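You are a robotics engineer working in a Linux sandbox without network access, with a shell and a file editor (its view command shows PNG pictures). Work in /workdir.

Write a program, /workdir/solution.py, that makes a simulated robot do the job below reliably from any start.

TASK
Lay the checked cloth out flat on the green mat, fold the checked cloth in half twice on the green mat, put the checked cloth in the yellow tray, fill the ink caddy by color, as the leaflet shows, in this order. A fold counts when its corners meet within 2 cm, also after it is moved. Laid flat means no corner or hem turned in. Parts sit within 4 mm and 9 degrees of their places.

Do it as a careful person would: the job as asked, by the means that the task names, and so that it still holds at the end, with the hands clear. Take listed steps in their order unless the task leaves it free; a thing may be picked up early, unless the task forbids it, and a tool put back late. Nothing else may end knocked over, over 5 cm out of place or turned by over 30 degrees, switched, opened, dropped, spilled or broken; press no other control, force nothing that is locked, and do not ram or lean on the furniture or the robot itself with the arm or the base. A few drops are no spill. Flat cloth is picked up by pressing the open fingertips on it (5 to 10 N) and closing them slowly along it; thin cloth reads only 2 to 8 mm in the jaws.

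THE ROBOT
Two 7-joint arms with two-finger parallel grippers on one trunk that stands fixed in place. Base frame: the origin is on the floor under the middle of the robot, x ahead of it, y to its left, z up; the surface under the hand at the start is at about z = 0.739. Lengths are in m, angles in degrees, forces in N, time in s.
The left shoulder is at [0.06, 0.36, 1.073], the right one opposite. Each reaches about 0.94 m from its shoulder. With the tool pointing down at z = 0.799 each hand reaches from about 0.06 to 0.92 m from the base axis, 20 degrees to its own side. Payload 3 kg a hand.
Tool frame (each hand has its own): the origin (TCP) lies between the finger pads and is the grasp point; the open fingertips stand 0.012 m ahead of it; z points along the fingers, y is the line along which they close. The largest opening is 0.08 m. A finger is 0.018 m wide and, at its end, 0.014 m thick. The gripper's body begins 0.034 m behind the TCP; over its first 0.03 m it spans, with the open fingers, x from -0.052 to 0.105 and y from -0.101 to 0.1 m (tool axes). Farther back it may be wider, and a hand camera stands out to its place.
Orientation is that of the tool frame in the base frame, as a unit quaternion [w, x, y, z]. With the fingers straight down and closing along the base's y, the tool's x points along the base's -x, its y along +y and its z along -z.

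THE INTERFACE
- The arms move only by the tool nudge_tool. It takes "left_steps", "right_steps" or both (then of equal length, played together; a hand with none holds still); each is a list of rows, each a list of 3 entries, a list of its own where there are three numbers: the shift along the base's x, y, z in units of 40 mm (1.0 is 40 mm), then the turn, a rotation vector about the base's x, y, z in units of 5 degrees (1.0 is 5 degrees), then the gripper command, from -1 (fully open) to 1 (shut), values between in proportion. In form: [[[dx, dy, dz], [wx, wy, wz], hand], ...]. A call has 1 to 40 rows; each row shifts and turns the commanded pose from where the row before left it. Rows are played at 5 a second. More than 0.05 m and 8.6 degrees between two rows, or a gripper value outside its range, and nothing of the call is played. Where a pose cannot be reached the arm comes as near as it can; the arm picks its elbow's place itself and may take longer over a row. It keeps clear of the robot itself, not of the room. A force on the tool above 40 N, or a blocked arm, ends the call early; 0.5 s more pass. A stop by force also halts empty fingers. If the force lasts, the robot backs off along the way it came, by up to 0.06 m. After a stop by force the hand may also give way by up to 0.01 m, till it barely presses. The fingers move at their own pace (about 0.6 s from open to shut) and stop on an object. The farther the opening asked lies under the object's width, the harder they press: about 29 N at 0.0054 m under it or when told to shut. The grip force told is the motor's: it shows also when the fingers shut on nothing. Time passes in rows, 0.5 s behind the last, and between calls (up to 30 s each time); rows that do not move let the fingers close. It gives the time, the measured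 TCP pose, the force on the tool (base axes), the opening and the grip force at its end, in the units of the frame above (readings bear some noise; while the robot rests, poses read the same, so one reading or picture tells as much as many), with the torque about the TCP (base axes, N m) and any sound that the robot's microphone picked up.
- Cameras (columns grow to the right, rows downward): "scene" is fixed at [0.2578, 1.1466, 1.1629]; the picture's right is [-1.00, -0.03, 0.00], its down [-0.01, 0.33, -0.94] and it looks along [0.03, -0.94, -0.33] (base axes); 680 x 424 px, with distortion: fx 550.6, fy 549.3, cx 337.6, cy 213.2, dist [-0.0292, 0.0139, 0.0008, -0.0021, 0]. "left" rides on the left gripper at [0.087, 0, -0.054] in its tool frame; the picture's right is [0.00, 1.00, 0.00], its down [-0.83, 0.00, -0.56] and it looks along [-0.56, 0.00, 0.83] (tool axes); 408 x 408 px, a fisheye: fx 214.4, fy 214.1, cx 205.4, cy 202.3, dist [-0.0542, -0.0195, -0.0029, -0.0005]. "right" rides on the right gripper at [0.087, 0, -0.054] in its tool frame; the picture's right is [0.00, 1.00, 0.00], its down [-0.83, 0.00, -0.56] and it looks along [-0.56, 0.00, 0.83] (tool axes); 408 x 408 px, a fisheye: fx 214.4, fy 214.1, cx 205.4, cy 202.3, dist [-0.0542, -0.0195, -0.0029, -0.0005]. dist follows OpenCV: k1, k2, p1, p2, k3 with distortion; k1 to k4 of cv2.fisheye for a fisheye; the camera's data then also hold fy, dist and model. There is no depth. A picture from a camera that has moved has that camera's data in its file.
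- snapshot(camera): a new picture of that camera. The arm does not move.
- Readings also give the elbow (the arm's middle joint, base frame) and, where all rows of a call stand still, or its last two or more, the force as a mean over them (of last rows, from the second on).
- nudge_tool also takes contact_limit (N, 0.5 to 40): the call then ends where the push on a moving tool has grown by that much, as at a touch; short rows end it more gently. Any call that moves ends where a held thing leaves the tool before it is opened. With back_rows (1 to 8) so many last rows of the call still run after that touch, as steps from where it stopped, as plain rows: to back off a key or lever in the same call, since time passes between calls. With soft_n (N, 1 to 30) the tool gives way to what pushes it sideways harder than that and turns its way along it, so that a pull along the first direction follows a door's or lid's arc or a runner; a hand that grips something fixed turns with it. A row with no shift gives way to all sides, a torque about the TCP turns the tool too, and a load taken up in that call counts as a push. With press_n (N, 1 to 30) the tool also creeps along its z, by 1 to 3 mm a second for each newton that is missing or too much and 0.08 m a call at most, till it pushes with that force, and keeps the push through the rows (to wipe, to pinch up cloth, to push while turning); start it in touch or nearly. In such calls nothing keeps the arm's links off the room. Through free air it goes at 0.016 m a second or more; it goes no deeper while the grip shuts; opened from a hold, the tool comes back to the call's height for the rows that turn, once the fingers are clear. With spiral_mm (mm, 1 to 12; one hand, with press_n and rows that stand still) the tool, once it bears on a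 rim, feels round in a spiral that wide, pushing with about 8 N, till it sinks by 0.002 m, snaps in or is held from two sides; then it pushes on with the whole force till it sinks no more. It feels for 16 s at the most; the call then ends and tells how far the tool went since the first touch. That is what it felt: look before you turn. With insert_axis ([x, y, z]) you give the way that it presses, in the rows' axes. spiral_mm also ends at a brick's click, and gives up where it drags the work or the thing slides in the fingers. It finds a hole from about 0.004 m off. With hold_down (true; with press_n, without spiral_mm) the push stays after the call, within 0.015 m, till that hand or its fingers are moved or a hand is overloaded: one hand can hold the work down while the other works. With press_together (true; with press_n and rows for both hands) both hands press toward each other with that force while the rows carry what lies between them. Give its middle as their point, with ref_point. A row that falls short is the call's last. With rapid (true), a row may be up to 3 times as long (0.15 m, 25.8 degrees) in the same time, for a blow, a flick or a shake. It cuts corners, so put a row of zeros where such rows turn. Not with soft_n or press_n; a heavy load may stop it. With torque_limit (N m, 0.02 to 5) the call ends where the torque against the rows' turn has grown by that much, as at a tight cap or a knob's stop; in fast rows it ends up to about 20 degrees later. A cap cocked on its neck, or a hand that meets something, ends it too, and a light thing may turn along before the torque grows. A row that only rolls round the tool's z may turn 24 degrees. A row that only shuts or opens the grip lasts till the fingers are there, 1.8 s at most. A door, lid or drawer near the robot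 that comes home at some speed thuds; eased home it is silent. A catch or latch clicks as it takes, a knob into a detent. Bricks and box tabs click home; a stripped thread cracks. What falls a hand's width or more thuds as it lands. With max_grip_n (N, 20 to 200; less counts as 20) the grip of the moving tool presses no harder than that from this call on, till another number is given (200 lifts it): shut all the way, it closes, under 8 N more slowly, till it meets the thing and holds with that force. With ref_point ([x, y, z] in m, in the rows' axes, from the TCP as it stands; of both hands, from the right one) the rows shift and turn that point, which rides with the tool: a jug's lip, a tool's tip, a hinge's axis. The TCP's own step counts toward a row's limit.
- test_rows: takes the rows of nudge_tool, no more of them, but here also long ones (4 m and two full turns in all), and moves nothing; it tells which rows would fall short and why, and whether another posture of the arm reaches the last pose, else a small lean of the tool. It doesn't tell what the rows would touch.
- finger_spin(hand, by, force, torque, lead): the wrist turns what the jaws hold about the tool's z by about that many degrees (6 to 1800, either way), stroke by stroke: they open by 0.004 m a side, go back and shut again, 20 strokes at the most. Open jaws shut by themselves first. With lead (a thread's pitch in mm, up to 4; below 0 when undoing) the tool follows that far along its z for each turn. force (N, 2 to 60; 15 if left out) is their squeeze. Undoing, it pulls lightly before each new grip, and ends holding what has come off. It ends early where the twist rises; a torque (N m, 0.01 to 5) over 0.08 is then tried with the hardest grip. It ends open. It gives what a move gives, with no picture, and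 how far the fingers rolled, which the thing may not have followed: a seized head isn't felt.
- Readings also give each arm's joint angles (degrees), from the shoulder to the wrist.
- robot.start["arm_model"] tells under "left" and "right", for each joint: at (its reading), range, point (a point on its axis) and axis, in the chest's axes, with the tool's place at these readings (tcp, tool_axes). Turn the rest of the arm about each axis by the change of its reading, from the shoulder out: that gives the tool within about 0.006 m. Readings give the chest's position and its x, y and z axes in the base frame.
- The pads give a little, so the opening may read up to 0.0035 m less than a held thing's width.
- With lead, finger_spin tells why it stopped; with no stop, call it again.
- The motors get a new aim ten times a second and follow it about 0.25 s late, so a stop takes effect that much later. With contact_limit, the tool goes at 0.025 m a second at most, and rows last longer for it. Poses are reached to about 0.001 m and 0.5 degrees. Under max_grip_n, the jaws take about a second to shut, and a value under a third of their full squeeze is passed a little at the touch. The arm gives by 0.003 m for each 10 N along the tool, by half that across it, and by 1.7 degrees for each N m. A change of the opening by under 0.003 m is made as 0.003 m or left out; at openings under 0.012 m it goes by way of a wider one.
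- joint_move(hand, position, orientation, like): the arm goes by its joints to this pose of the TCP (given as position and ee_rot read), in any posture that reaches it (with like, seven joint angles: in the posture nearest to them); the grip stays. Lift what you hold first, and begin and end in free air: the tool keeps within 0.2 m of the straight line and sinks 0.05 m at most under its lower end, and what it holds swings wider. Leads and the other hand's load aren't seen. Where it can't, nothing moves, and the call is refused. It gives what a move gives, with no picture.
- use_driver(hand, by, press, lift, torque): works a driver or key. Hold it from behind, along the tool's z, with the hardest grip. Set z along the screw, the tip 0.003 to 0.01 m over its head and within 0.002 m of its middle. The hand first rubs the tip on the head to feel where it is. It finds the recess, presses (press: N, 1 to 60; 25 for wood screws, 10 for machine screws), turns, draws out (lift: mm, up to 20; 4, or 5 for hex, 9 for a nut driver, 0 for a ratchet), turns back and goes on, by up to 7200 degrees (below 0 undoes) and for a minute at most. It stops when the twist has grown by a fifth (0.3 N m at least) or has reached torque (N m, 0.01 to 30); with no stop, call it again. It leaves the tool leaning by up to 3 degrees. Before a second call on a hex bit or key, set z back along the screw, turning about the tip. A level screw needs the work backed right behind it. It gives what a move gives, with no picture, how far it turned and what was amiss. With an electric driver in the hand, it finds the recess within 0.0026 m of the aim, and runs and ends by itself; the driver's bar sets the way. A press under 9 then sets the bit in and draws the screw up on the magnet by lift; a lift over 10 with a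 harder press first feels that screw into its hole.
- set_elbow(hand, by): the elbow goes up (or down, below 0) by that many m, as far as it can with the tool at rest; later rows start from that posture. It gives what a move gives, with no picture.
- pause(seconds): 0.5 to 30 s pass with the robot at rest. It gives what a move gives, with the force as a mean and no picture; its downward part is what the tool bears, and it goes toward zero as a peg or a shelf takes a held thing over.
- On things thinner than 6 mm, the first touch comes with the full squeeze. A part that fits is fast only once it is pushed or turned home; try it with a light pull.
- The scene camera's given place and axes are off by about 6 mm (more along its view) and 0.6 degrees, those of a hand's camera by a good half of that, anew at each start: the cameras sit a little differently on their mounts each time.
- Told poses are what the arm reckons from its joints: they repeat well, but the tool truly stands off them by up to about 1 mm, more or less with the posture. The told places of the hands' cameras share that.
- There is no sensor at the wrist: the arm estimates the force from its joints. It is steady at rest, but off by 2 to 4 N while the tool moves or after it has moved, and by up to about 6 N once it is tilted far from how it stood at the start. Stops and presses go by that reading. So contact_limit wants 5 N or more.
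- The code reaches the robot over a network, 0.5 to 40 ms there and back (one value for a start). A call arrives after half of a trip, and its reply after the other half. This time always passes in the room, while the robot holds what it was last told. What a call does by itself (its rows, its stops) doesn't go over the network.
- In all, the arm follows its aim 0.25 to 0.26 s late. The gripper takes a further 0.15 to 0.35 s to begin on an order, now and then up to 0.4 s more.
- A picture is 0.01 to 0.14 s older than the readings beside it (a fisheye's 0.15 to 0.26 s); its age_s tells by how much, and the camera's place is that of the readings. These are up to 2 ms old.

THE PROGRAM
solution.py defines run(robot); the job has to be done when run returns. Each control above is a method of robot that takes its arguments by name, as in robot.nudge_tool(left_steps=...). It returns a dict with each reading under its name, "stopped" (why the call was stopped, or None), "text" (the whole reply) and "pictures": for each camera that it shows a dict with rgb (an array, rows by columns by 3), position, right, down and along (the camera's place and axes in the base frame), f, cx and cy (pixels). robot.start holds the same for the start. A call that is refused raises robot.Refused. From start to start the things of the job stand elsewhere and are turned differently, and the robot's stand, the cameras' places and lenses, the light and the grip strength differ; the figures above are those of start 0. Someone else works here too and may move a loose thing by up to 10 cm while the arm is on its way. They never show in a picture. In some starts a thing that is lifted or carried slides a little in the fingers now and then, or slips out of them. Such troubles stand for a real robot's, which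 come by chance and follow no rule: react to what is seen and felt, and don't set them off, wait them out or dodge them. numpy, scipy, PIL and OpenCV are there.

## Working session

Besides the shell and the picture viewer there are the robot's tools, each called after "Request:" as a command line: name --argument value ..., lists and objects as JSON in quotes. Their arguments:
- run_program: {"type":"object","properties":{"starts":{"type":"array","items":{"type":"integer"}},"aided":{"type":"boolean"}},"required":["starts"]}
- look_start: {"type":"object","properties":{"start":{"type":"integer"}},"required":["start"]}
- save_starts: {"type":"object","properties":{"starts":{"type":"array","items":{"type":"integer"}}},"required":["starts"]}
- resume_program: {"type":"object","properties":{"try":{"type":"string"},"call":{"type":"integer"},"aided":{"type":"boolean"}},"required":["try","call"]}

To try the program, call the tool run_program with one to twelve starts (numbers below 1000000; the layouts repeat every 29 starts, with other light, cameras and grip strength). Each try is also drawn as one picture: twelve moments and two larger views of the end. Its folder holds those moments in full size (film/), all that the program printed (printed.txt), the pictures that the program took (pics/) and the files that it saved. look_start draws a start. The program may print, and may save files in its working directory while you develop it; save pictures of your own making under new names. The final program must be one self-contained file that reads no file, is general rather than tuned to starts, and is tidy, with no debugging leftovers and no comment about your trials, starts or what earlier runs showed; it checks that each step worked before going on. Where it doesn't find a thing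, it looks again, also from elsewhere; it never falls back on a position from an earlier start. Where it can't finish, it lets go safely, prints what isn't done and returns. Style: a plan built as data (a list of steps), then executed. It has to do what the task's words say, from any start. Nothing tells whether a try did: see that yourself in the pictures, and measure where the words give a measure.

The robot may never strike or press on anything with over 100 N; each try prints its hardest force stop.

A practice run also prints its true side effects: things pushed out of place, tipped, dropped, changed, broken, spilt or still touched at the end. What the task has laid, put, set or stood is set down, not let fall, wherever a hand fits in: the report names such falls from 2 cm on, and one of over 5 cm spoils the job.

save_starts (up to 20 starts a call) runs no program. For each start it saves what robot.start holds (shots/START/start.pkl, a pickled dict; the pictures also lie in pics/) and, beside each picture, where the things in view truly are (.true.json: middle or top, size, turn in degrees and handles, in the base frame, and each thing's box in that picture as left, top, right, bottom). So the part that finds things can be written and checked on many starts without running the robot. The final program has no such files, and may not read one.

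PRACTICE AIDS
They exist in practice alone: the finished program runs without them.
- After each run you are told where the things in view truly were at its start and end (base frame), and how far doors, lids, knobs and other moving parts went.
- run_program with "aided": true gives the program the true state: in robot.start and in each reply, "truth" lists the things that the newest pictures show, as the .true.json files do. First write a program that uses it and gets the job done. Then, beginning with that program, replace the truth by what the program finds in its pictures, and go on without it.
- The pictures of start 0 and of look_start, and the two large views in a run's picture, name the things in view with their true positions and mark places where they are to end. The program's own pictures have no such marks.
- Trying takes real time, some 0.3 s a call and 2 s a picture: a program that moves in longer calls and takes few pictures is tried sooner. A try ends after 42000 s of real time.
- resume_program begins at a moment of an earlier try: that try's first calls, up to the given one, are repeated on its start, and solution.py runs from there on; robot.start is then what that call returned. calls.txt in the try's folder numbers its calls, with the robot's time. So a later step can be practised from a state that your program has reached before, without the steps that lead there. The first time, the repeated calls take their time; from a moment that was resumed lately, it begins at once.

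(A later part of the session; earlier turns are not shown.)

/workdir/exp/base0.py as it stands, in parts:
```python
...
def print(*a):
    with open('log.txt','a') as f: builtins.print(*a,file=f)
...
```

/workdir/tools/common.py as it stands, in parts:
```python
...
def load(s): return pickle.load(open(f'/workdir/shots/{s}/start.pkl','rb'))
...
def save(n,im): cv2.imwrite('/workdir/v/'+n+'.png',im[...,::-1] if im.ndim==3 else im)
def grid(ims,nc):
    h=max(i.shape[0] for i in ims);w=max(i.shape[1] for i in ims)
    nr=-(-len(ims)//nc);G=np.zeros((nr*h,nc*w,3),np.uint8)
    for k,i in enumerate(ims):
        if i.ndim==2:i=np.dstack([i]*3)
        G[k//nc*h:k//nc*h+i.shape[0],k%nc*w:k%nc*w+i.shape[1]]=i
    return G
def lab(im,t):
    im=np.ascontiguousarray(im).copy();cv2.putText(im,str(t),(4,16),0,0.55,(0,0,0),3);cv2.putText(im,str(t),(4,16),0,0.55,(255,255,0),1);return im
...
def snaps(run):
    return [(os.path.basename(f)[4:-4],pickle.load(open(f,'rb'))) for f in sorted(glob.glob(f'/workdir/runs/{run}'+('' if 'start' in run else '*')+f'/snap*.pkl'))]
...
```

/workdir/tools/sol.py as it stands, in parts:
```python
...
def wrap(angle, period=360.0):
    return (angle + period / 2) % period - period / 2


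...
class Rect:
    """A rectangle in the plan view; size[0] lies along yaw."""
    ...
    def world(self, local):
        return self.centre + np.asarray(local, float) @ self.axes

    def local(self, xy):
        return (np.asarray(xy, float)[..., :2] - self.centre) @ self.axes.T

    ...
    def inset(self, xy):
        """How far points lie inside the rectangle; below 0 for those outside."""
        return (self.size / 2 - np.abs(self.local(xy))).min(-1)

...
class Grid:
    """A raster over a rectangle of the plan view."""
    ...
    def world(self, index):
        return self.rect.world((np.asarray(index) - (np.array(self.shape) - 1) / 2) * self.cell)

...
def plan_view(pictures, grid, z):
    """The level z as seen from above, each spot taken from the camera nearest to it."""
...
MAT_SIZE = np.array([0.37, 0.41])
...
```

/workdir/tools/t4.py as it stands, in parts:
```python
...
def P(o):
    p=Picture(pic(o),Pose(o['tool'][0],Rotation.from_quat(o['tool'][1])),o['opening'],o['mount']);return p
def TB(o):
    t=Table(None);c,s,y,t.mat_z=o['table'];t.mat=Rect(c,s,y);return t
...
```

```bash
cd /workdir && cat src/50_sight.py src/60_cloth.py
```

```text
# ---------------------------------------------------------------- seeing the cloth and the tray

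CLOTH_SIDE = 0.302
CLOTH_THICKNESS = 0.0011
CHECK_PERIOD = CLOTH_SIDE / 12
TRAY_SIDE = 0.195
TRAY_RIM = 0.028
TRAY_FLOOR = 0.004


def table_view(table, pictures, z, cell):
    """The mat and the table to its left in the plan view, in true colours: grid, colours and what is in view."""
    mat = table.mat
    grid = Grid(Rect(mat.world([0.125, 0.22]), np.array([0.65, 0.96]), mat.yaw), cell)
    rgb, seen = plan_view(pictures, grid, z)
    return grid, without_cast(rgb, seen & (mat.inset(grid.xy) < -0.01)), seen


def tray_in(table, picture):
    """The tray's rim, fitted to those of its edges that nothing covers; None where too little of it shows."""
    grid, rgb, seen = table_view(table, [picture], table.z + TRAY_RIM, 0.002)
    patches = grid.patches(grid.opened(grid.closed(seen & (yellowness(rgb) > 0.1), 0.004), 0.004), 0.3 * TRAY_SIDE ** 2)
    if not patches:
        return None
    outline = grid.outline(patches[0])
    covered = grid.grown(~seen, 0.006) | grid.grown(grid.opened(redness(rgb) > 0.2, 0.002), 0.022)
    edges = outline[grid.read(covered, outline) < 0.5]
    box = Rect.around(outline)

    def placed(v):
        return Rect(box.centre + v[:2] / 1000, np.full(2, TRAY_SIDE), box.yaw + v[2])

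    def misses(v):
        return 1000 * np.r_[placed(v).inset(edges), np.minimum(placed(v).inset(outline), 0)]

    tray = placed(least_squares(misses, np.zeros(3), loss="soft_l1").x)
    return tray if np.sum(np.abs(tray.inset(edges)) < 0.005) * grid.cell > 1.5 * TRAY_SIDE else None


class Sight:
    """The cloth as the pictures show it in the plan view."""

    def __init__(self, table, pictures, height=0.002):
        grid, rgb, seen = table_view(table, pictures, table.mat_z + height, 0.0015)
        self.grid, self.seen, self.pictures = grid, seen, pictures
        yellow = grid.opened(seen & (yellowness(rgb) > 0.1), 0.006)
        self.laundry = grid.opened(seen & (blueness(rgb) > 0.1) & (table.mat.inset(grid.xy) < -0.005), 0.004)
        self.red = red = np.where(seen, redness(rgb), 0.0)
        checks = grid.opened(red > 0.2, 0.002)
        checked = grid.closed((red > 0.07) & grid.grown(checks, 0.012), 0.014)
        inset = table.mat.inset(grid.xy)
        mask = seen & (greenness(rgb) < 0.1) & (checked | (inset > 0.005)) & ~yellow & ~self.laundry
        patches = grid.patches(grid.opened(mask, 0.003) & grid.grown(checks, 0.03), 0.003)
        if not patches:
            raise Trouble("the cloth is not to be seen")
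        self.mask = ndimage.binary_fill_holes(patches[0])
        self.area = grid.area(self.mask)
        self.middle = grid.xy[self.mask].mean(0)
        self.outline = grid.outline(self.mask)
        self.edges = self.outline[grid.read(grid.grown(seen, -0.005), self.outline) > 0.5]
        self.rect = Rect.along(self.outline).seen_along(table.mat.yaw)

    def extent(self, frame, aside):
        """Where the cloth begins and ends along the frame's first axis, that far aside of it."""
        local = frame.local(self.outline)
        band = local[np.abs(local[:, 1] - aside) < 0.012, 0]
        if not (np.any(band < 0) and np.any(band > 0)):
            raise Trouble("the cloth does not lie as it should")
        return np.median(band[band < 0]), np.median(band[band > 0])

    def halfway(self, frame, aside):
        """The place along the frame's first axis that has as many checks before it as behind it."""
        begin, end = self.extent(frame, aside)
        band = Grid(Rect(frame.world([(begin + end) / 2, aside]), np.array([end - begin - 0.004, CHECK_PERIOD]),
                         frame.yaw), 0.001)
        stripes = self.grid.read(self.red, band.xy).mean(1)
        along = frame.local(band.xy[:, 0])[:, 0]
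        wave = (stripes - ndimage.gaussian_filter1d(stripes, 20)) * np.exp(-2j * np.pi * along / CHECK_PERIOD)
        phase = np.unwrap(np.angle(ndimage.gaussian_filter1d(wave, 14, mode="constant")))
        count = along / CHECK_PERIOD + phase / (2 * np.pi)
        stripe_edge = np.round(count[0] + count[-1] - 0.5) / 2 + 0.25
        return np.interp(stripe_edge, count, along)

    def corners(self):
        """The outline's outermost points towards the corners of its rectangle."""
        outward = np.sign(self.rect.local(self.rect.corners()))
        return self.outline[(self.rect.local(self.outline) @ outward.T).argmax(0)]

    def corner_gaps(self):
        """How far the cloth stays from each corner of its rectangle."""
        return cKDTree(self.outline).query(self.rect.corners())[0]

    def follow(self, frame, outline):
        """Where a frame has gone, judged by a part of the outline that was seen with it before."""
        local, edges = frame.local(outline), cKDTree(self.edges)

        def moved(v):
            return Rect(frame.centre + v[:2] / 1000, frame.size, frame.yaw + v[2] / 2)

        def misses(v):
            return np.r_[edges.query(moved(v).world(local))[0] * 1000, 0.1 * v]

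        v = np.zeros(3)
        for scale in (6.0, 1.5):
            v = least_squares(misses, v, loss="cauchy", f_scale=scale).x
        return moved(v)


# ---------------------------------------------------------------- handling the cloth

@dataclass
class Bite:
    """How the fingers take cloth at an edge."""
    width: float
    outside: float
    roll: float
    least: float


PLEAT = Bite(width=0.044, outside=-0.004, roll=0.0, least=0.001)
TWO_LAYERS = Bite(width=0.052, outside=0.005, roll=1.5, least=0.0026)
SPINE = Bite(width=0.066, outside=0.005, roll=2.5, least=0.004)


class Fingers:
    """What the fingers do to cloth: pinch, pat, slide and let go."""
    HOVER = 0.028

    def __init__(self, table):
        self.table, self.arms = table, table.arms

    def at_edge(self, edge, inward, r, bite):
        """The pose for a bite at a point of an edge, rolled so that the outer finger comes down to the mat."""
        pose = on_tips(edge + inward * (bite.width / 2 - bite.outside), self.table.mat_z, r)
        return pose.turned(turn(np.cross(at(inward, 0), UP), bite.roll), pose.tip)

    def hover(self, poses, opening, clearance=0.09):
        self.table.travel({hand: pose.raised(self.HOVER) for hand, pose in poses.items()}, opening, clearance)

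    def land(self, poses):
        for hand in poses:
            self.arms.swing_elbow_out(hand)
        self.arms.move({hand: pose.raised(0.009) for hand, pose in poses.items()}, 0.05)
        for hand, pose in poses.items():
            if not self.arms.touch_down(hand, pose.raised(-0.012)):
                raise Trouble("the fingers met no surface")

    def pinch(self, poses, width, inward=(0.0, 0.0)):
        """Presses the open fingers on the cloth and closes them along it. Given inward, the inner one stays put."""
        self.land(poses)
        for _ in range(4):
            openings = np.linspace(width, 0.0, int(width / 0.0039) + 2).repeat(2)
            tracks = {hand: [(Pose(self.arms.pose(hand).p + at(inward, 0) * (width - opening) / 2, pose.r), opening)
                             for opening in openings] for hand, pose in poses.items()}
            if not self.arms.play(tracks, press_n=8):
                break
            width = max(self.arms.opening(hand) for hand in poses)
        self.arms.move({hand: self.arms.pose(hand).raised(0.01) for hand in poses}, 0.05, opening=0.0)

    def holding(self, hands, least=PLEAT.least):
        return all(self.arms.opening(hand) >= least for hand in hands)

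    def carry(self, paths):
        """Takes the held cloth along a list of poses for each hand."""
        while self.arms.play({hand: [(pose, 0.0) for pose in path] for hand, path in paths.items()}):
            hand, path = next(iter(paths.items()))
            reached = int(np.argmin([self.arms.pose(hand).gap(pose)[0] for pose in path]))
            if not self.holding(paths) or reached == len(path) - 1:
                break
            paths = {hand: path[reached + 1:] for hand, path in paths.items()}
        if not self.holding(paths):
            raise Trouble("the cloth slipped from the fingers")

    def draw(self, goals, speed=0.1):
        self.arms.move(goals, speed, within=0.008)
        if not self.holding(goals):
            raise Trouble("the cloth slipped from the fingers")

    def unpleat(self, hands, ahead):
        """Lets go with the fingers pressed down, so that the front one draws the pleat out ahead."""
        poses = {hand: self.arms.pose(hand) for hand in hands}
        self.land({hand: on_tips(pose.tip, self.table.mat_z, pose.r) for hand, pose in poses.items()})
        self.arms.play({hand: [(self.arms.pose(hand).shifted(at(ahead, 0) * 0.55 * opening), opening)
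                               for opening in np.arange(0.012, 0.06, 0.005)] for hand in hands}, press_n=3)
        self.arms.lift(hands, self.HOVER)

    def let_go(self, hands, ahead):
        """Opens the fingers a little, towards the side that the held fold is to fall on."""
        self.arms.play({hand: [(self.arms.pose(hand).shifted(at(ahead, 0) * (opening / 2 - 0.004)), opening)
                               for opening in (0.012, 0.018, 0.024, 0.03)] for hand in hands})
        self.arms.lift(hands, 0.05)

    def pat(self, spots, yaw, layers, opening=0.02, floor=None):
        """Presses the cloth flat at each of the spots."""
        floor = self.table.mat_z if floor is None else floor
        hand, rs = self.table.stance(spots, [yaw])
        self.table.make_room(hand, min(spots, key=lambda xy: SIDE[hand] * xy[1]))
        poses = [on_tips(xy, floor + layers * CLOTH_THICKNESS - 0.001, r) for xy, r in zip(spots, rs)]
        self.hover({hand: poses[0]}, opening)
        track = []
        for last, pose in zip(poses[:1] + poses, poses):
            shares = np.linspace(0, 1, int(np.ceil(last.gap(pose)[0] / 0.04)) + 1)[1:]
            track += [last.towards(pose, share).raised(self.HOVER) for share in shares]
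            track += [pose.raised(height) for height in (0.024, 0.014, 0.005, 0.0, 0.0, 0.0, 0.016, self.HOVER)]
        self.arms.play({hand: [(pose, opening) for pose in track]})

    def slide(self, starts, goals, opening):
        """Presses the fingertips on the cloth at their starts and slides it along with them to their goals."""
        self.hover(starts, opening)
        self.land(starts)
        rows = int(max(max(distance / 0.01, angle / 3, 3) for distance, angle in (starts[h].gap(goals[h]) for h in starts)))
        sunk = {hand: self.arms.pose(hand).p[2] - starts[hand].p[2] for hand in starts}
        self.arms.play({hand: [(starts[hand].towards(goals[hand], share).raised(sunk[hand]), opening)
                               for share in np.r_[0, np.linspace(0, 1, rows + 1)]] for hand in starts}, press_n=5)
        self.arms.lift(starts, self.HOVER)


class Cloth:
    """The steps of the job that concern the cloth."""
    HOME = np.array([0.0, 0.03])

    def __init__(self, table):
        self.table, self.arms, self.fingers = table, table.arms, Fingers(table)

    def look(self, spots, height=0.22, thickness=0.002, hand=None):
        hand = hand or self.table.nearer_hand(np.mean(spots, 0))
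        return Sight(self.table, [self.table.look_at(hand, xy, height, self.table.mat.yaw) for xy in spots], thickness)

    def look_at_mat(self):
        return self.look(self.table.mat.world(self.HOME + [[-0.025, 0.0]]), 0.27)

    def is_flat(self, sight):
        return sight.rect.size.min() > CLOTH_SIDE - 0.012 and sight.corner_gaps().max() < 0.013

    def draw_onto_mat(self, sight):
        """Takes the spread cloth behind its leading corner and draws it past the tray and up onto the mat."""
        table, mat, grid = self.table, self.table.mat, sight.grid
        corner = sight.rect.world(sight.rect.size * [0.5, -0.5])
        usable = grid.grown(sight.mask, -0.035)
        tray = tray_in(table, sight.pictures[0])
        if tray:
            usable &= tray.inset(grid.xy) < -0.05
        spots = grid.xy[usable]
        spot = spots[np.linalg.norm(spots - corner - np.array([-0.06, 0.045]) @ sight.rect.axes, axis=1).argmin()]
        behind = sight.rect.local(spot) - sight.rect.local(corner)
        goal = mat.world(self.HOME + behind + np.array([0.5, -0.5]) * CLOTH_SIDE - [0.07, 0.0])
        bend = mat.world([mat.local(spot)[0] + 0.005, mat.local(goal)[1] + 0.04])
        way = [spot, (spot + bend) / 2, bend, goal]
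        hand, rs = table.stance([*way[:-1], goal + mat.axes[0] * 0.03], [mat.yaw + 90])
        pose = on_tips(spot, table.z, rs[0])
        table.make_room(hand, min(spot, goal, key=lambda xy: SIDE[hand] * xy[1]))
        self.fingers.hover({hand: pose}, PLEAT.width)
        self.fingers.pinch({hand: pose}, PLEAT.width)
        for xy, r, height in zip(way, rs, (0.035, 0.03, 0.015, 0.01)):
            self.fingers.draw({hand: on_tips(xy, table.mat_z + height, r)})
        self.fingers.unpleat([hand], mat.axes[0])

    def square_up(self, sight):
        """Draws the spread cloth to its place on the mat by its two far corners."""
        table, mat = self.table, self.table.mat
        starts, goals = {}, {}
        for hand, corner in zip(HANDS, sight.corners()[[0, 3]]):
            inward = np.array([-0.025, -0.03 * SIDE[hand]])
            start = corner + inward @ sight.rect.axes
            goal = mat.world(self.HOME + inward + np.array([1, SIDE[hand]]) * CLOTH_SIDE / 2)
            _, (r, _) = table.stance([goal, start], [mat.yaw - SIDE[hand] * yaw for yaw in (35, 60, 90)], [hand])
            starts[hand], goals[hand] = on_tips(start, table.mat_z, r), on_tips(goal, table.mat_z, r)
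        table.travel({hand: pose.shifted([0, 0.05 * SIDE[hand], 0.12]) for hand, pose in starts.items()})
        self.fingers.slide(starts, goals, 0.012)

    def lay_flat(self):
        mat = self.table.mat
        self.draw_onto_mat(self.look([mat.world([-0.02, 0.38])], 0.3))
        self.square_up(self.look_at_mat())

    def fold(self, sight, piece, grips, bite, hem):
        """Carries the piece's hind edge onto its front edge. Grips give each hand's offset, yaw and lean."""
        table, fingers = self.table, self.fingers
        ahead = piece.axes[0]
        starts, ends, upright = {}, {}, {}
        for hand, (aside, yaw, lean) in grips.items():
            hind, front = sight.extent(piece, aside)
            upright[hand] = table.leaning(hand, piece.world([[hind, aside], [front - hem, aside]]), yaw, lean)
            starts[hand] = fingers.at_edge(piece.world([hind, aside]), ahead, upright[hand], bite)
            ends[hand] = [front - hem, aside]
        fingers.hover(starts, bite.width)
        fingers.pinch(starts, bite.width, ahead)
        if not fingers.holding(grips, bite.least):
            raise Trouble("the fingers did not catch the edge")
        starts = {hand: self.arms.pose(hand) for hand in grips}

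        def arcs(frame, shares):
            paths = {}
            for hand in grips:
                end = on_tips(frame.world(ends[hand]), table.mat_z + 0.01, turn(UP, frame.yaw - piece.yaw) * upright[hand])
                paths[hand] = [starts[hand].towards(end, (1 - np.cos(angle)) / 2).raised(0.09 * np.sin(angle))
                               for angle in np.pi * shares]
            return paths

        fingers.carry(arcs(piece, np.arange(1, 14) / 24))
        lying = sight.outline[piece.local(sight.outline)[:, 0] > 0.06]
        moved = Sight(table, [self.arms.picture(hand) for hand in grips]).follow(piece, lying)
        fingers.carry(arcs(moved, np.arange(14, 25) / 24))
        self.unroll_hem(grips, moved.axes[0], hem)
        return moved

    def unroll_hem(self, hands, ahead, hem):
        """Opens the fingers forwards and strokes the turned-back hem over with the hind one."""
        ahead = at(ahead, 0)
        tracks = {}
        for hand in hands:
            pose = self.arms.pose(hand)
            end = pose.turned(turn(np.cross(ahead, UP), 12), pose.tip).shifted(ahead * (hem + 0.002))
            tracks[hand] = [(pose.shifted(ahead * shift), opening) for shift, opening in ((0, 0.02), (0.004, 0.028))]
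            tracks[hand] += [(pose.towards(end, share), 0.036) for share in np.r_[0.12, 0.12, np.linspace(0.12, 1, 9)]]
        self.arms.play(tracks)
        self.arms.lift(hands, 0.05)

    def fold_once(self):
        """Lifts the cloth by its middle line, so that the halves hang together, and lays it down trailing."""
        table, fingers, mat = self.table, self.fingers, self.table.mat
        piece = self.look_at_mat().rect
        lane = Rect(mat.world(self.HOME + [np.clip(0.565 - mat.centre[0], -0.015, 0.065), 0.0]), MAT_SIZE, mat.yaw)
        aside = {hand: 0.086 * SIDE[hand] for hand in HANDS}
        upright = {hand: table.leaning(hand, lane.world([[x, aside[hand]] for x in (-0.1, 0.1)]),
                                       lane.yaw - 90 * SIDE[hand], 10.0) for hand in HANDS}

        def pose(hand, frame, along, height):
            return on_tips(frame.world([along, aside[hand]]), table.mat_z + height,
                           turn(UP, frame.yaw - lane.yaw) * upright[hand])

        table.travel({hand: pose(hand, piece, 0, 0.13).shifted([0, 0.06 * SIDE[hand], 0]) for hand in HANDS}, PLEAT.width)
        grips = {hand: pose(hand, piece, Sight(table, [self.arms.picture(hand)]).halfway(piece, aside[hand]), 0)
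                 for hand in HANDS}
        fingers.hover(grips, PLEAT.width)
        fingers.pinch(grips, PLEAT.width)
        fingers.draw({hand: pose(hand, piece, 0.02, 0.08) for hand in HANDS})
        fingers.draw({hand: pose(hand, lane, 0.11, 0.16) for hand in HANDS})
        fingers.carry({hand: [pose(hand, lane, along, np.interp(along, [-0.08, 0.04, 0.12], [0.008, 0.115, 0.138]))
                              for along in np.linspace(0.1, -0.1, 23)] for hand in HANDS})
        fingers.let_go(HANDS, -lane.axes[0])
        fingers.pat(lane.world([[-0.108, y] for y in np.linspace(0.12, -0.12, 4)]), lane.yaw, 2)

    def fold_again(self):
        mat = self.table.mat
        sight = self.look(mat.world(self.HOME + [[0.0, -0.12], [0.0, 0.12]]), 0.22, 0.004)
        piece = sight.rect.seen_along(mat.yaw - 90)
        hand = self.table.nearer_hand(piece.centre)
        self.table.make_room(hand, piece.world([0.1 * SIDE[hand], 0]))
        piece = self.fold(sight, piece, {hand: (ASIDE, piece.yaw + 90, 0.0)}, TWO_LAYERS, hem=HEM)
        spots = [[0.03, y] for y in (0.055, 0.0, -0.055)] + [[0.105, -0.055], [0.105, 0.0], [0.105, 0.055], [0.12, 0.06]]
        self.fingers.pat(piece.world(spots), piece.yaw + 90, 4)

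    def find_tray(self, hand):
        table = self.table
        spot = table.mat.world([0.15, 0.34])
        for height in (0.3, 0.22):
            tray = tray_in(table, table.look_at(hand, spot, height, table.mat.yaw))
            spot = tray.centre
        return tray

    def stow(self):
        table, fingers, mat = self.table, self.fingers, self.table.mat
        hand = table.nearer_hand(mat.world([0.1, 0.17]))
        tray = self.find_tray(hand).seen_along(mat.yaw + 90)
        sight = self.look([mat.world(self.HOME + [-0.02, -0.03])], 0.22, 0.006, hand)
        packet = sight.rect.seen_along(mat.yaw + 90)
        aside = -0.015
        hind, spine = sight.extent(packet, aside)
        floor, end = table.z + TRAY_FLOOR, spine - hind - SPINE.width + SPINE.outside - 0.062
        r = table.leaning(hand, [packet.centre, tray.world([end + 0.02, aside])], tray.yaw - 90)
        pose = fingers.at_edge(packet.world([spine, aside]), -packet.axes[0], turn(UP, packet.yaw - tray.yaw) * r, SPINE)
        fingers.hover({hand: pose}, SPINE.width)
        fingers.pinch({hand: pose}, SPINE.width, -packet.axes[0])
        fingers.draw({hand: self.arms.pose(hand).shifted(at(packet.axes[0] * -0.02, 0.07))})
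        for along, height in ((-0.15, 0.11), (-0.05, 0.11), (end - 0.035, 0.06), (end - 0.012, 0.035), (end, 0.012)):
            fingers.draw({hand: on_tips(tray.world([along, aside]), floor + height, r)}, 0.08)
        fingers.let_go([hand], tray.axes[0])
        fingers.pat(tray.world([[0.03, aside], [0.045, 0.05], [0.045, -0.05], [-0.045, -0.055]]), tray.yaw - 90, 4, floor=floor)
        self.look([tray.centre], 0.17, 0.008, hand)
```

```bash
cd /workdir && cat exp/dev.py exp/e23.py tools/build.sh tools/lg.sh
```

```text
# ---- development hooks
import pickle, os, time, sys, traceback
_T0 = time.time(); _N = [0]; TRUTH = {}
np.set_printoptions(precision=4, suppress=True, linewidth=200)
def log(*a):
    with open('log.txt', 'a') as f: print(*a, file=f)
_picture = Arms.picture
def _pic(self, hand):
    o = self.robot.snapshot(camera=hand)
    for t in o.get('truth') or []: TRUTH.setdefault(t['name'], {}).update(t)
    p = Picture(o["pictures"][hand], self.pose(hand), self.opening(hand), self.mount[hand])
    names = [f.name for f in traceback.extract_stack()[:-1] if f.filename == __file__ or 'solution' in f.filename]
    names = [n for n in names if n not in ('run', 'look_at', 'look_from', '<listcomp>', '<lambda>', '_w')]
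    _N[0] += 1; p.number = _N[0]
    pickle.dump(dict(o, tool=(p.tool.p, p.tool.r.as_quat()), opening=p.opening, mount=self.mount[hand], clock=self.state['clock'], table=getattr(self, 'tab', None) and self.tab.mat and (self.tab.mat.centre, self.tab.mat.size, self.tab.mat.yaw, self.tab.mat_z)),
                open('snap%03d_%s_%s.pkl' % (_N[0], hand[0], '.'.join(names[-2:])), 'wb'))
    return p
Arms.picture = _pic
_play = Arms.play
def _pl(self, tracks, **k):
    s = _play(self, tracks, **k)
    extra = [l for l in self.state['text'].split('\n') if not l.startswith(('stops so far', 'left_', 'right_', 'chest', 'clock', 'left joints', 'right joints'))]
    with open('moves.txt', 'a') as f:
        print('%.1f' % self.state['clock'], '%.0f' % (time.time() - _T0), '.'.join(x.name for x in traceback.extract_stack()[-5:-1]), k, *[(h, len(t), t[-1][0].p, self.pose(h).p, '%.1f' % self.pose(h).gap(t[-1][0])[1], self.opening(h), self.state[h + '_gripper_force'], self.state[h + '_contact_force'], self.state[h + '_joint angles']) for h, t in tracks.items()], extra, file=f)
    if extra and 'as much as was asked' not in extra[0] and not ('press_n' in k and 'left the tool' in extra[0]): log('   !! %.1f' % self.state['clock'], '.'.join(x.name for x in traceback.extract_stack()[-5:-1]), ' | '.join(extra)[:170])
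    return s
Arms.play = _pl
_tinit = Table.__init__
def _ti(self, arms): _tinit(self, arms); arms.tab = self
Table.__init__ = _ti
_survey = Table.survey
def _sv(self):
    key = '/workdir/exp/cal_%s.pkl' % os.getcwd().split('start')[-1]
    if self.arms.robot.start.get('clock', 1) > 0:
        c, s, y, self.mat_z, self.arms.mount = pickle.load(open(key, 'rb')); self.mat = Rect(c, s, y)
        self.arms.asked_opening = {h: self.arms.opening(h) if self.arms.state[h + '_gripper_force'] < 2 else 0 for h in HANDS}
        return
    _survey(self)
    pickle.dump((self.mat.centre, self.mat.size, self.mat.yaw, self.mat_z, self.arms.mount), open(key, 'wb'))
    log('survey', self.mat, '%.4f' % self.mat_z, self.arms.mount, TRUTH.get('green mat'))
Table.survey = _sv
def true_cloth():
    return np.array(TRUTH['checked cloth']['own_corners']) if 'checked cloth' in TRUTH else None
def mm(v): return str((np.asarray(v) * 1000).round().astype(int).tolist()).replace(' ', '')
def variant():
    k = int(open('/workdir/exp/k').read()); open('/workdir/exp/k', 'w').write(str(k + 1)); return k
def scene(a, tag='', focus=None, zoom=70, quietly=False):
    o = a.robot.snapshot(camera='scene')
    for t in o.get('truth') or []: TRUTH.setdefault(t['name'], {}).update(t)
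    _N[0] += 1
    c = TRUTH.get('checked cloth')
    if focus is None and c: focus = np.array(c['centre']) + [0, 0, 0.02]
    pickle.dump(dict(o, focus=focus, zoom=zoom), open('snap%03d_s_%s.pkl' % (_N[0], tag), 'wb'))
    if c and tag and not quietly: log('  #%d %s' % (_N[0], tag), (true_cloth() * 1000).round().astype(int).tolist(), 'top', c['top_z'], 'open', c['lies_open'])
    return true_cloth()
def quiet(f):
    def _w(robot):
        try: f(robot)
        except Exception as e:
            open('crash.txt', 'w').write(traceback.format_exc()); print('CRASH', repr(e), [(x.name, x.lineno) for x in traceback.extract_tb(e.__traceback__)[-4:]])
    return _w
def fold_report():
    c = true_cloth() * 1000
    m, t = TRUTH['green mat'], TRUTH.get('yellow tray')
    ref = t if t and np.linalg.norm(c.mean(0)[:2] / 1000 - (t.get('centre') or t['top'])[:2]) < 0.14 else m
    c = np.c_[Rect(np.zeros(2), 0, wrap(ref['yaw'], 90)).local(c), c[:, 2]]
    D = np.linalg.norm(c[:, None] - c, axis=-1); P = np.linalg.norm((c[:, None] - c)[..., :2], axis=-1)
    if D.max() < 90: return 'ALL4 %.0f ' % D.max() + mm((c[[2, 3, 0]] - c[1]) / 1000)
    for pairs in (((0, 1), (3, 2)), ((0, 3), (1, 2))):
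        if max(D[p] for p in pairs) < 90: return 'HALF ' + mm([(c[i] - c[j]) / 1000 for i, j in pairs])
    return 'sides ' + str([int(D[i, i - 1]) for i in range(4)])
def watch(cls, name, pic=True):
    f = getattr(cls, name)
    def _w(self, *a, **k):
        try: return f(self, *a, **k)
        finally:
            ar = self.arms
            aided = 'truth' in ar.robot.start
            if aided: scene(ar, name, quietly=True)
            log('%.0f' % ar.state['clock'], 'c%d' % _CALLS[0], '#%d' % _N[0], name, *[round(ar.opening(h) * 1000, 1) for h in HANDS if 0 < ar.opening(h) < 0.012], *([fold_report(), 'top %.0f' % (1000 * (TRUTH['checked cloth']['top_z'] - ar.tab.mat_z)), TRUTH['checked cloth']['lies_open']] if aided else []))
    setattr(cls, name, _w)
_CALLS = [0]
_ainit = Arms.__init__
class _Counted:
    def __init__(s, r): s._r = r
    def __getattr__(s, n):
        v = getattr(s._r, n)
        if n in ('start', 'Refused'): return v
        _CALLS[0] += 1; return v
def _ai(self, robot): _ainit(self, _Counted(robot))
Arms.__init__ = _ai
_sinit = Sight.__init__
def _si(self, table, pictures, *a, **k):
    _sinit(self, table, pictures, *a, **k); r = self.rect
    log('   sight', [p.number for p in pictures], 'at', mm(table.mat.local(r.centre)), 'size', mm(r.size), 'yaw %.1f' % (r.yaw - table.mat.yaw), 'area %.2f' % (self.area / CLOTH_SIDE ** 2), 'gaps', mm(self.corner_gaps()))
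Sight.__init__ = _si
_follow = Sight.follow
def _fo(self, frame, outline):
    m = _follow(self, frame, outline); log('   follow', mm(frame.local(m.world([0.15, 0])) - [0.15, 0]), '%.1f' % (m.yaw - frame.yaw)); return m
Sight.follow = _fo
for _n in ('pinch', 'unpleat', 'pat', 'slide', 'let_go'): watch(Fingers, _n)
for _n in ('unroll_hem',): watch(Cloth, _n)
START = int(os.getcwd().split('start')[-1])
ASIDE=0.02
TWO_LAYERS.width,HEM=(0.036,0.042) if START in (0,7,12) else (0.066,0.072)
def run(robot):
    a=Arms(robot);t=Table(a);t.survey();c=Cloth(t)
    c.lay_flat();c.fold_once();c.fold_again();c.stow()
#!/bin/bash
# build.sh [extra files appended]
cd /workdir; cat src/*.py "$@" > solution.py; cat src/*.py > tools/sol.py
if [ $# -gt 0 ]; then echo 'run = quiet(run)' >> solution.py; fi
python3 -m py_compile solution.py
#!/bin/bash
cd /workdir; for d in runs/$1*; do echo == $d; grep -v ^survey $d/log.txt | grep -E "${2:-.}" | cut -c1-170; done
```

```bash
cd /workdir && cat tools/common.py tools/sn.py tools/pv.py tools/t4.py tools/fm.py tools/cs.py; ls runs/023_start0; ls shots | head -80 | tr '\n' ' '; cat shots/0/pics/000_right.true.json | head -c 5000
```

```text
import pickle,json,numpy as np,cv2
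def load(s): return pickle.load(open(f'/workdir/shots/{s}/start.pkl','rb'))
def truth(s):
    out={}
    for c in ('scene','left','right'):
        for t in json.load(open(f'/workdir/shots/{s}/pics/000_{c}.true.json'))['things']:
            out.setdefault(t['name'],{}).update({k:v for k,v in t.items() if k!='box'})
    return out
def save(n,im): cv2.imwrite('/workdir/v/'+n+'.png',im[...,::-1] if im.ndim==3 else im)
def grid(ims,nc):
    h=max(i.shape[0] for i in ims);w=max(i.shape[1] for i in ims)
    nr=-(-len(ims)//nc);G=np.zeros((nr*h,nc*w,3),np.uint8)
    for k,i in enumerate(ims):
        if i.ndim==2:i=np.dstack([i]*3)
        G[k//nc*h:k//nc*h+i.shape[0],k%nc*w:k%nc*w+i.shape[1]]=i
    return G
def lab(im,t):
    im=np.ascontiguousarray(im).copy();cv2.putText(im,str(t),(4,16),0,0.55,(0,0,0),3);cv2.putText(im,str(t),(4,16),0,0.55,(255,255,0),1);return im
import glob,os
def snaps(run):
    return [(os.path.basename(f)[4:-4],pickle.load(open(f,'rb'))) for f in sorted(glob.glob(f'/workdir/runs/{run}'+('' if 'start' in run else '*')+f'/snap*.pkl'))]
def pic(o): return list(o['pictures'].values())[0]
def project(p,P):
    d=np.asarray(P,float)-p['position'];x=d@np.array(p['right']);y=d@np.array(p['down']);z=d@np.array(p['along'])
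    k=p['dist']
    if p['model']=='fisheye':
        r=np.hypot(x,y)+1e-12;t=np.arctan2(r,z);td=t*(1+k[0]*t**2+k[1]*t**4+k[2]*t**6+k[3]*t**8);td=np.where(t>1.35,9,td)
        u=x/r*td;v=y/r*td
    else:
        z=np.maximum(z,1e-3);a=x/z;b=y/z;r2=a*a+b*b;f=1+k[0]*r2+k[1]*r2**2
        u=a*f+2*k[2]*a*b+k[3]*(r2+2*a*a);v=b*f+k[2]*(r2+2*b*b)+2*k[3]*a*b
    return np.stack([p['cx']+p['f']*u,p['cy']+p['fy']*v],-1)
def plane(p,c,ex,ey,w,h,res):
    a=(np.arange(int(w/res))*res-w/2);b=(np.arange(int(h/res))*res-h/2)
    P=np.array(c)+a[None,:,None]*np.array(ex)+b[:,None,None]*np.array(ey)
    uv=project(p,P).astype(np.float32)
    return cv2.remap(p['rgb'],uv[...,0],uv[...,1],cv2.INTER_CUBIC)
def top(p,c,w,h,res): return plane(p,c,[0,-1,0],[-1,0,0],w,h,res)
import sys
from common import *
# usage: sn.py [-s size] [-c cols] run[,n,n-m..] ...
args=sys.argv[1:];size=300;cols=4
while args[0].startswith('-'):
    if args[0]=='-s': size=int(args[1])
    if args[0]=='-c': cols=int(args[1])
    args=args[2:]
ims=[]
for run in args:
  run,*sel=run.split(',')
  S=set()
  for s in sel:
    a,*b=s.split('-');S|=set(range(int(a),int(b[0] if b else a)+1))
  for n,o in snaps(run):
    if S and int(n.split('_')[0]) not in S: continue
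    im=pic(o)['rgb']
    if im.shape[1]>500:
        c=o.get('focus')
        if c is None: im=im[80:340,130:390]
        else:
            u,v=project(pic(o),c).astype(int);r=o.get('zoom',110);u=np.clip(u,r,680-r);v=np.clip(v,r,424-r);im=im[v-r:v+r,u-r:u+r]
    else: im=im[::-1,::-1]
    ims.append(lab(cv2.resize(im,(size,size),interpolation=cv2.INTER_AREA if im.shape[0]>size else cv2.INTER_CUBIC),n[:size//10]))
save('a',grid(ims,cols))
import sys
from t4 import *
# pv.py cell cols globs... : plan views around the cloth with true corners
ims=[];cell=float(sys.argv[1])/1000
for a in sys.argv[3:]:
  run,k=a.split(',')
  for f in sorted(glob.glob(f'/workdir/runs/{run}/snap{k}*')):
    o=pickle.load(open(f,'rb'));p=P(o);t=TB(o);s=Sight(t,[p])
    g=Grid(Rect(s.rect.centre,np.full(2,s.rect.size.max()+0.05),t.mat.yaw),cell)
    rgb,seen=plan_view([p],g,t.mat_z+0.002);rgb=np.clip(rgb*min(2.5,230/np.percentile(rgb,99)),0,255).astype(np.uint8).copy()
    for q in g.index(s.outline).round().astype(int): rgb[np.clip(q[0],0,g.shape[0]-1),np.clip(q[1],0,g.shape[1]-1)]=(0,0,255)
    T={x['name']:x for x in o.get('truth') or []}
    if 'checked cloth' in T:
      for q in g.index(np.array(T['checked cloth']['own_corners'])): cv2.circle(rgb,(int(q[1]),int(q[0])),2,(0,255,255),-1)
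    ims.append(lab(rgb[::-1,::-1],f.split('/')[-2][4:]+' '+f.split('snap')[-1][:3]))
save('a',grid(ims,int(sys.argv[2])))
from common import *
from sol import *
def P(o):
    p=Picture(pic(o),Pose(o['tool'][0],Rotation.from_quat(o['tool'][1])),o['opening'],o['mount']);return p
def TB(o):
    t=Table(None);c,s,y,t.mat_z=o['table'];t.mat=Rect(c,s,y);return t
if __name__=='__main__':
  ims=[]
  for n,o in [x for x in snaps('023') if x[0][:3]=='011']+[x for x in snaps('036') if x[0][:3]=='012']:
    p=P(o);t=TB(o)
    g=Grid(Rect(t.mat.world([0.03,0.36]),np.array([0.56,0.62]),t.mat.yaw),0.003)
    rgb,seen=plan_view([p],g,t.z)
    rgb=without_cast(rgb,seen&(t.mat.inset(g.xy)<0)&(t.mat.local(g.xy)[...,0]>-0.19))
    r=redness(rgb);y=yellowness(rgb)
    v=np.dstack([np.where(r>0.3,255,np.where(r>0.1,130,0)),np.where(y>0.2,255,np.where(y>0.1,130,0)),(greenness(rgb)>0.12)*255]).astype(np.uint8)*seen[...,None]
    ims+=[np.clip(rgb,0,255).astype(np.uint8)[::-1,::-1],v[::-1,::-1]]
  save('a',grid(ims,6))
import sys,glob
from common import *
# usage: fm.py cols scale run,n,n...
ims=[]
for a in sys.argv[3:]:
    r,*n=a.split(',');fs=sorted(glob.glob(f'/workdir/runs/{r}*/film/*'))
    for k in (map(int,n) if n else range(len(fs))): ims.append(lab(cv2.resize(cv2.imread(fs[k])[...,::-1],None,fx=float(sys.argv[2]),fy=float(sys.argv[2]),interpolation=cv2.INTER_AREA),fs[k].split('/')[-1]))
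save('a',grid(ims,int(sys.argv[1])))
import sys,glob,pickle,re,numpy as np
from sol import *
# cs.py rundir-glob [regex]: true corners, mat-local mm
for d in sorted(glob.glob('/workdir/runs/'+sys.argv[1])):
    print('==',d.split('/')[-1]);st=d.split('start')[-1]
    c,s,y,z,_=pickle.load(open(f'/workdir/exp/cal_{st}.pkl','rb'));mat=Rect(c,s,y)
    for f in sorted(glob.glob(d+'/snap*_s_*.pkl')):
        n=f.split('snap')[-1][:-4]
        if not re.search(sys.argv[2] if len(sys.argv)>2 else '.',n): continue
        o=pickle.load(open(f,'rb'));T={t['name']:t for t in o['truth']}
        if 'checked cloth' not in T: continue
        k=np.array(T['checked cloth']['own_corners'])
        print(n.ljust(18),str((np.c_[mat.local(k),k[:,2]-z]*1000).round().astype(int).tolist()).replace(' ',''))
calls.txt
film
film.png
log.txt
moves.txt
pics
printed.txt
snap001_l_survey.find_mat.pkl
snap002_r_survey.find_mat.pkl
snap003_r__sv.survey.pkl
snap004_r__sv.survey.pkl
snap005_r__sv.survey.pkl
snap006_r__sv.survey.pkl
snap007_l__sv.survey.pkl
snap008_l__sv.survey.pkl
snap009_l__sv.survey.pkl
snap010_l__sv.survey.pkl
snap011_l_.pkl
snap012_l_.pkl
snap013_r_.pkl
snap014_r_.pkl
snap015_r_.pkl
snap016_r_.pkl
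snap017_r_.pkl
snap018_r_.pkl
solution.py
0 1 10 102 107 11 12 13 14 15 16 17 18 19 2 20 21 22 23 24 25 26 27 28 29 3 30 31 32 33 35 38 4 44 49 5 51 53 56 58 6 62 7 73 78 8 87 9 91 {"time_s": 0.0, "things": [{"name": "checked cloth", "centre": [0.328, 0.424, 0.734], "corners": [[0.48, 0.283, 0.742], [0.459, 0.585, 0.74], [0.221, 0.569, 0.667], [0.217, 0.268, 0.691]], "top_z": 0.745, "own_corners": [[0.221, 0.569, 0.667], [0.217, 0.268, 0.691], [0.48, 0.283, 0.742], [0.459, 0.585, 0.74]], "lies_open": 0.89}, {"name": "green mat", "top": [0.433, 0.11, 0.741], "size": [0.41, 0.37], "yaw": -91.0}, {"name": "yellow tray", "top": [0.581, 0.479, 0.743], "size": [0.189, 0.189], "yaw": -79.0}, {"name": "pink ink cube", "centre": [0.265, -0.217, 0.75], "size": [0.033, 0.033, 0.021], "yaw": -97.0, "tilt": 0, "foot_top_z": [0.739, 0.76]}, {"name": "pink dauber", "centre": [0.362, -0.264, 0.765], "size": [0.028, 0.028, 0.052], "yaw": -29.0, "tilt": 0, "foot_top_z": [0.739, 0.791]}, {"name": "pink ink refill", "centre": [0.402, -0.15, 0.769], "size": [0.022, 0.022, 0.06], "yaw": -87.0, "tilt": 0, "foot_top_z": [0.739, 0.799], "box": [200, -14, 214, -11]}, {"name": "yellow ink cube", "centre": [0.3, -0.275, 0.75], "size": [0.033, 0.033, 0.021], "yaw": 171.0, "tilt": 0, "foot_top_z": [0.739, 0.76]}, {"name": "yellow dauber", "centre": [0.316, -0.115, 0.765], "size": [0.028, 0.028, 0.052], "yaw": -15.0, "tilt": 0, "foot_top_z": [0.739, 0.791]}, {"name": "yellow ink refill", "centre": [0.414, -0.245, 0.769], "size": [0.022, 0.022, 0.06], "yaw": -78.0, "tilt": 0, "foot_top_z": [0.739, 0.799], "box": [126, -9, 153, 4]}, {"name": "blue ink cube", "centre": [0.259, -0.155, 0.75], "size": [0.033, 0.033, 0.021], "yaw": 32.0, "tilt": 0, "foot_top_z": [0.739, 0.76]}, {"name": "blue dauber", "centre":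 [0.318, -0.182, 0.765], "size": [0.028, 0.028, 0.052], "yaw": -92.0, "tilt": 0, "foot_top_z": [0.739, 0.791]}, {"name": "blue ink refill", "centre": [0.356, -0.317, 0.769], "size": [0.022, 0.022, 0.06], "yaw": -41.0, "tilt": 0, "foot_top_z": [0.739, 0.799]}, {"name": "ink caddy leaflet", "centre": [0.772, -0.036, 0.872], "size": [0.42, 0.193, 0.265], "yaw": -104.0, "tilt": 0, "foot_top_z": [0.739, 1.005], "box": [93, 117, 392, 333]}, {"name": "oak ink caddy", "centre": [0.526, -0.216, 0.75], "size": [0.17, 0.158, 0.022], "yaw": -91.0, "tilt": 0, "foot_top_z": [0.739, 0.761], "box": [59, -3, 233, 115]}, {"name": "yellow tray", "centre": [0.581, 0.479, 0.753], "size": [0.195, 0.195, 0.028], "yaw": -79.0, "tilt": 0, "foot_top_z": [0.739, 0.767], "box": [406, 134, 421, 180]}]}
```

View /workdir/start0/pics/000_right.png

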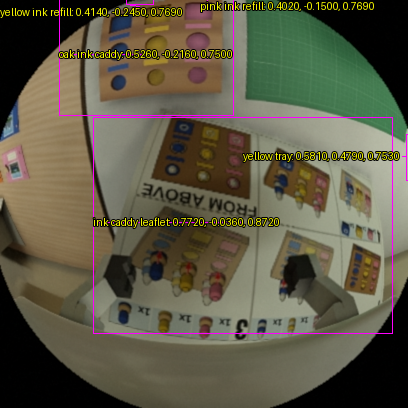

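```bash
cd /workdir/tools && python3 sn.py -s 408 -c 3 023_start0,13-18 && cat ../start0/pics/000_scene.json | head -c 1500; ls ../start0 ../start0/pics ../pics; sed -n '/^def run/,$p' ../runs/023_start0/solution.py
```

```text
{"position": [0.2578, 1.1466, 1.1629], "right": [-0.9996, -0.0279, 0.0], "down": [-0.0091, 0.3269, -0.945], "along": [0.0264, -0.9447, -0.327], "f": 550.6, "cx": 337.6, "cy": 213.2, "fy": 549.3, "dist": [-0.0292, 0.0139, 0.0008, -0.0021, 0], "model": "radial", "age_s": 0.028}../pics:

../start0:
pics

../start0/pics:
000_left.json
000_left.png
000_right.json
000_right.png
000_scene.json
000_scene.png
def run(robot):
    a=Arms(robot);t=Table(a);t.survey();m=t.mat
    c=m.world([-0.08,0.34]);t.look_at('left',c,0.3);t.look_at('left',m.world([0.15,0.34]),0.25)
    for loc,h,y in (([0.1,-0.325],0.22,0),([0.1,-0.325],0.16,0),([-0.08,-0.325],0.24,0),([-0.06,-0.25],0.17,-30),([-0.06,-0.40],0.17,30),([-0.13,-0.325],0.17,0)):
        t.look_at('right',m.world(loc),h,m.yaw+y)
```

View /workdir/v/a.png

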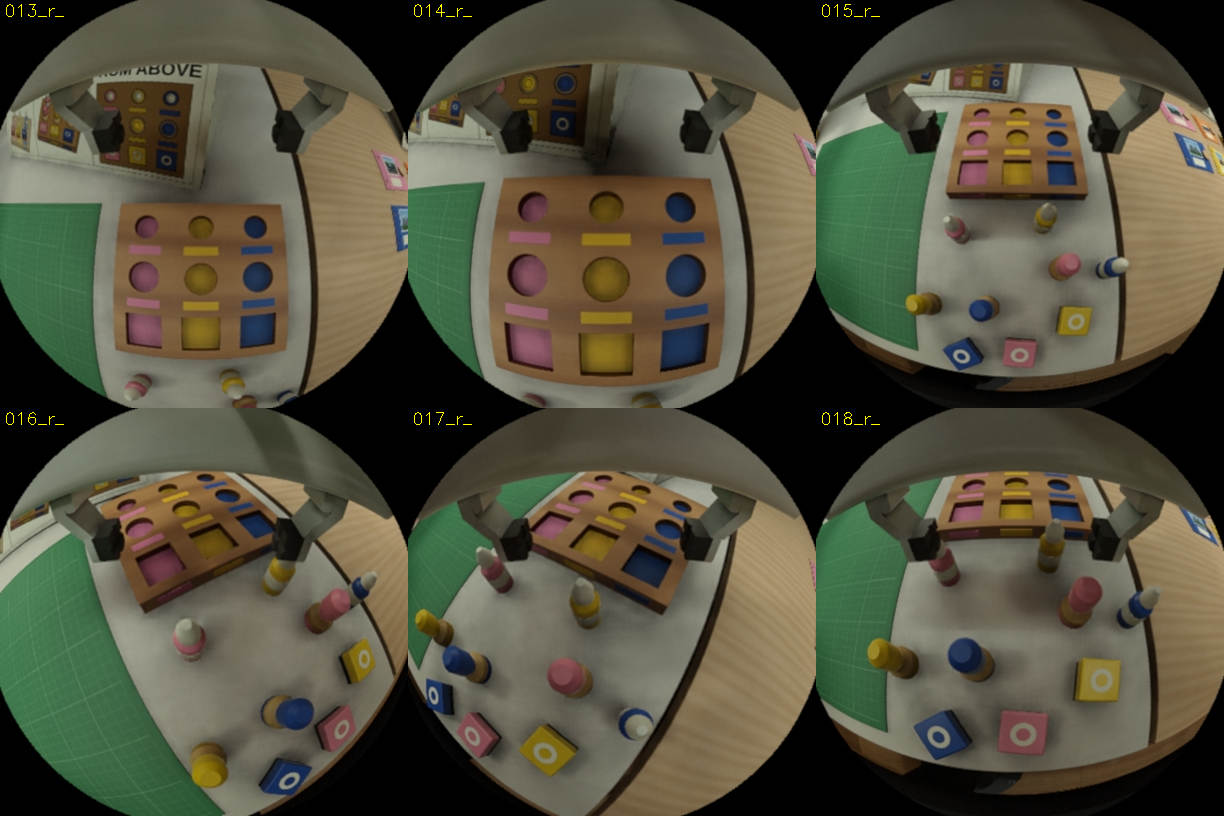

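```bash
cd /workdir/tools && cat > c1.py <<'E'
from t4 import *
ims=[]
for st in (0,7,13,20,25):
  S=snaps('023_start%d'%st)
  T={}
  for n,o in S:
    for t in o.get('truth') or []: T.setdefault(t['name'],{}).update(t)
  for n,o in S:
    if n[:3]!='014': continue
    p=P(o);t=TB(o);c=T['oak ink caddy']
    print(st,c['centre'],c['size'],c['yaw'],c['foot_top_z'],t.z,t.mat.yaw,t.mat.local(c['centre']),T['green mat']['top'],t.mat.centre)
    g=Grid(Rect(np.array(c['centre'][:2]),np.full(2,0.19),t.mat.yaw),0.0005)
    rgb,seen=plan_view([p],g,t.z+0.022);rgb=np.clip(rgb*min(2.5,230/np.percentile(rgb,99)),0,255).astype(np.uint8)
    ims.append(rgb[::-1,::-1])
save('a',grid(ims,3))
E
python3 c1.py
```

```text
0 [0.526, -0.216, 0.75] [0.17, 0.158, 0.022] -91.0 [0.739, 0.761] 0.739 -0.7474404316071078 [ 0.09565455 -0.32575218] [0.433, 0.11, 0.741] [0.434603   0.11097227]
7 [0.787, -0.352, 0.752] [0.17, 0.158, 0.022] -94.0 [0.741, 0.763] 0.741 -4.162052375500671 [ 0.09586099 -0.32421047] [0.715, -0.021, 0.743] [ 0.71492225 -0.02168719]
13 [0.664, -0.325, 0.758] [0.17, 0.158, 0.022] -96.0 [0.747, 0.769] 0.7473 -6.357559640381864 [ 0.09692518 -0.32565853] [0.602, 0.009, 0.749] [0.60373197 0.00938859]
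20 [0.589, -0.774, 0.756] [0.17, 0.158, 0.022] -86.0 [0.745, 0.767] 0.7444 3.625031253262492 [ 0.09738581 -0.325179  ] [0.472, -0.456, 0.747] [ 0.4712491  -0.45562898]
25 [0.621, -0.214, 0.754] [0.17, 0.158, 0.022] -93.0 [0.743, 0.765] 0.7427 -3.7009558409091268 [ 0.0979425  -0.32536883] [0.544, 0.116, 0.745] [0.54426397 0.11701237]
```

View /workdir/v/a.png

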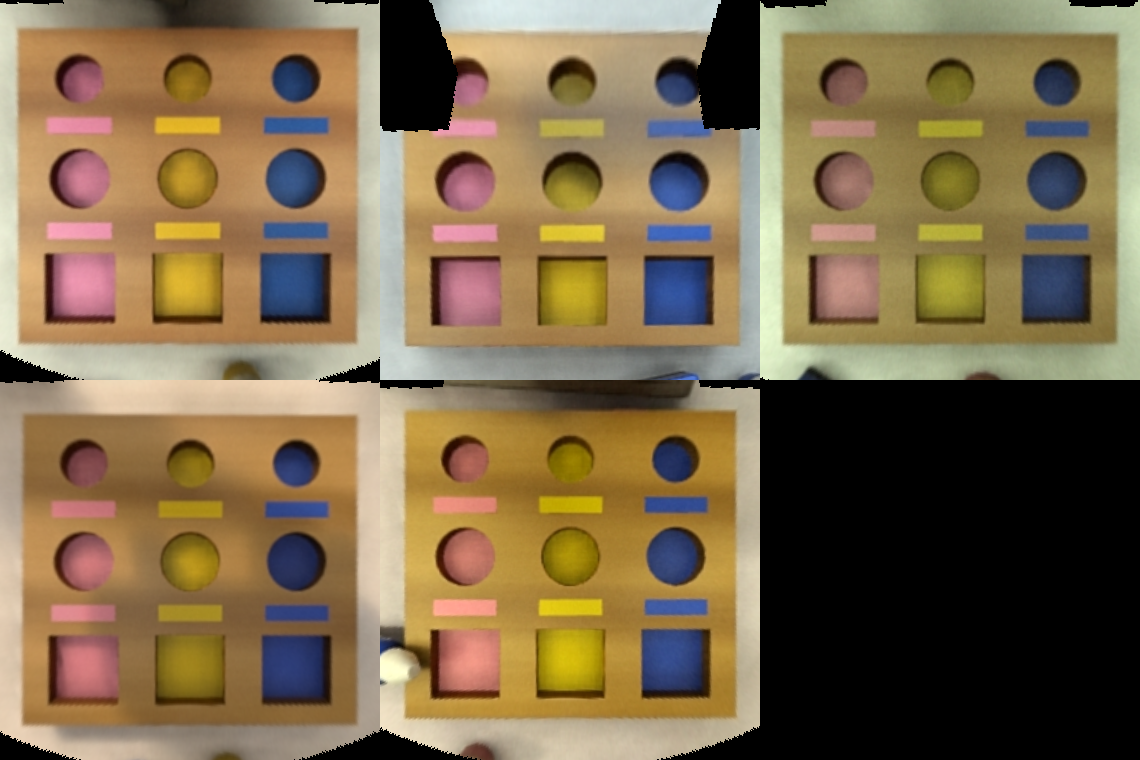

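```bash
cd /workdir/tools && cat > c2.py <<'E'
from t4 import *
L=pickle.load(open('../exp/layouts.pkl','rb'))
ims=[]
COL={'pink':(240,120,170),'yellow':(230,200,0),'blue':(40,80,220)}
for s in range(29):
  T=L[s];m=T['green mat'];mat=Rect(np.array(m['top'][:2]),MAT_SIZE,wrap(m['yaw'],90))
  g=Grid(Rect(mat.world([0.0,-0.33]),np.array([0.42,0.34]),mat.yaw),0.0021)
  im=np.full(g.shape+(3,),230,np.uint8);im[mat.inset(g.xy)>0]=(60,150,90);im[:,0]=0;im[0]=0
  n=0
  for k,t in T.items():
    if 'centre' not in t or 'cloth' in k or 'leaflet' in k: continue
    c=np.array(t['centre'][:2]);col=COL.get(k.split()[0],(160,110,60))
    if 'dauber' in k or 'refill' in k: im[np.linalg.norm(g.xy-c,axis=-1)<t['size'][0]/2]=col;n+=1
    else: im[Rect(c,np.array(t['size'][:2]),t['yaw']).inset(g.xy)>0]=col;n+='cube' in k
    if 'refill' in k: im[np.linalg.norm(g.xy-c,axis=-1)<0.004]=255
    if t.get('tilt',0)>1: print(s,k,t)
  c=T.get('oak ink caddy')
  ims.append(lab(im[::-1,::-1],'%d n%d %.2f'%(s,n,np.linalg.norm(np.array(c['centre'][:2])-[0.06,-0.36]) if c else 0)))
save('a',grid(ims,8))
E
python3 c2.py
```

```text
Traceback (most recent call last):
  File "/workdir/tools/c2.py", line 14, in <module>
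    else: im[Rect(c,np.array(t['size'][:2]),t['yaw']).inset(g.xy)>0]=col;n+='cube' in k
                             ~^^^^^^^^
KeyError: 'size'
```

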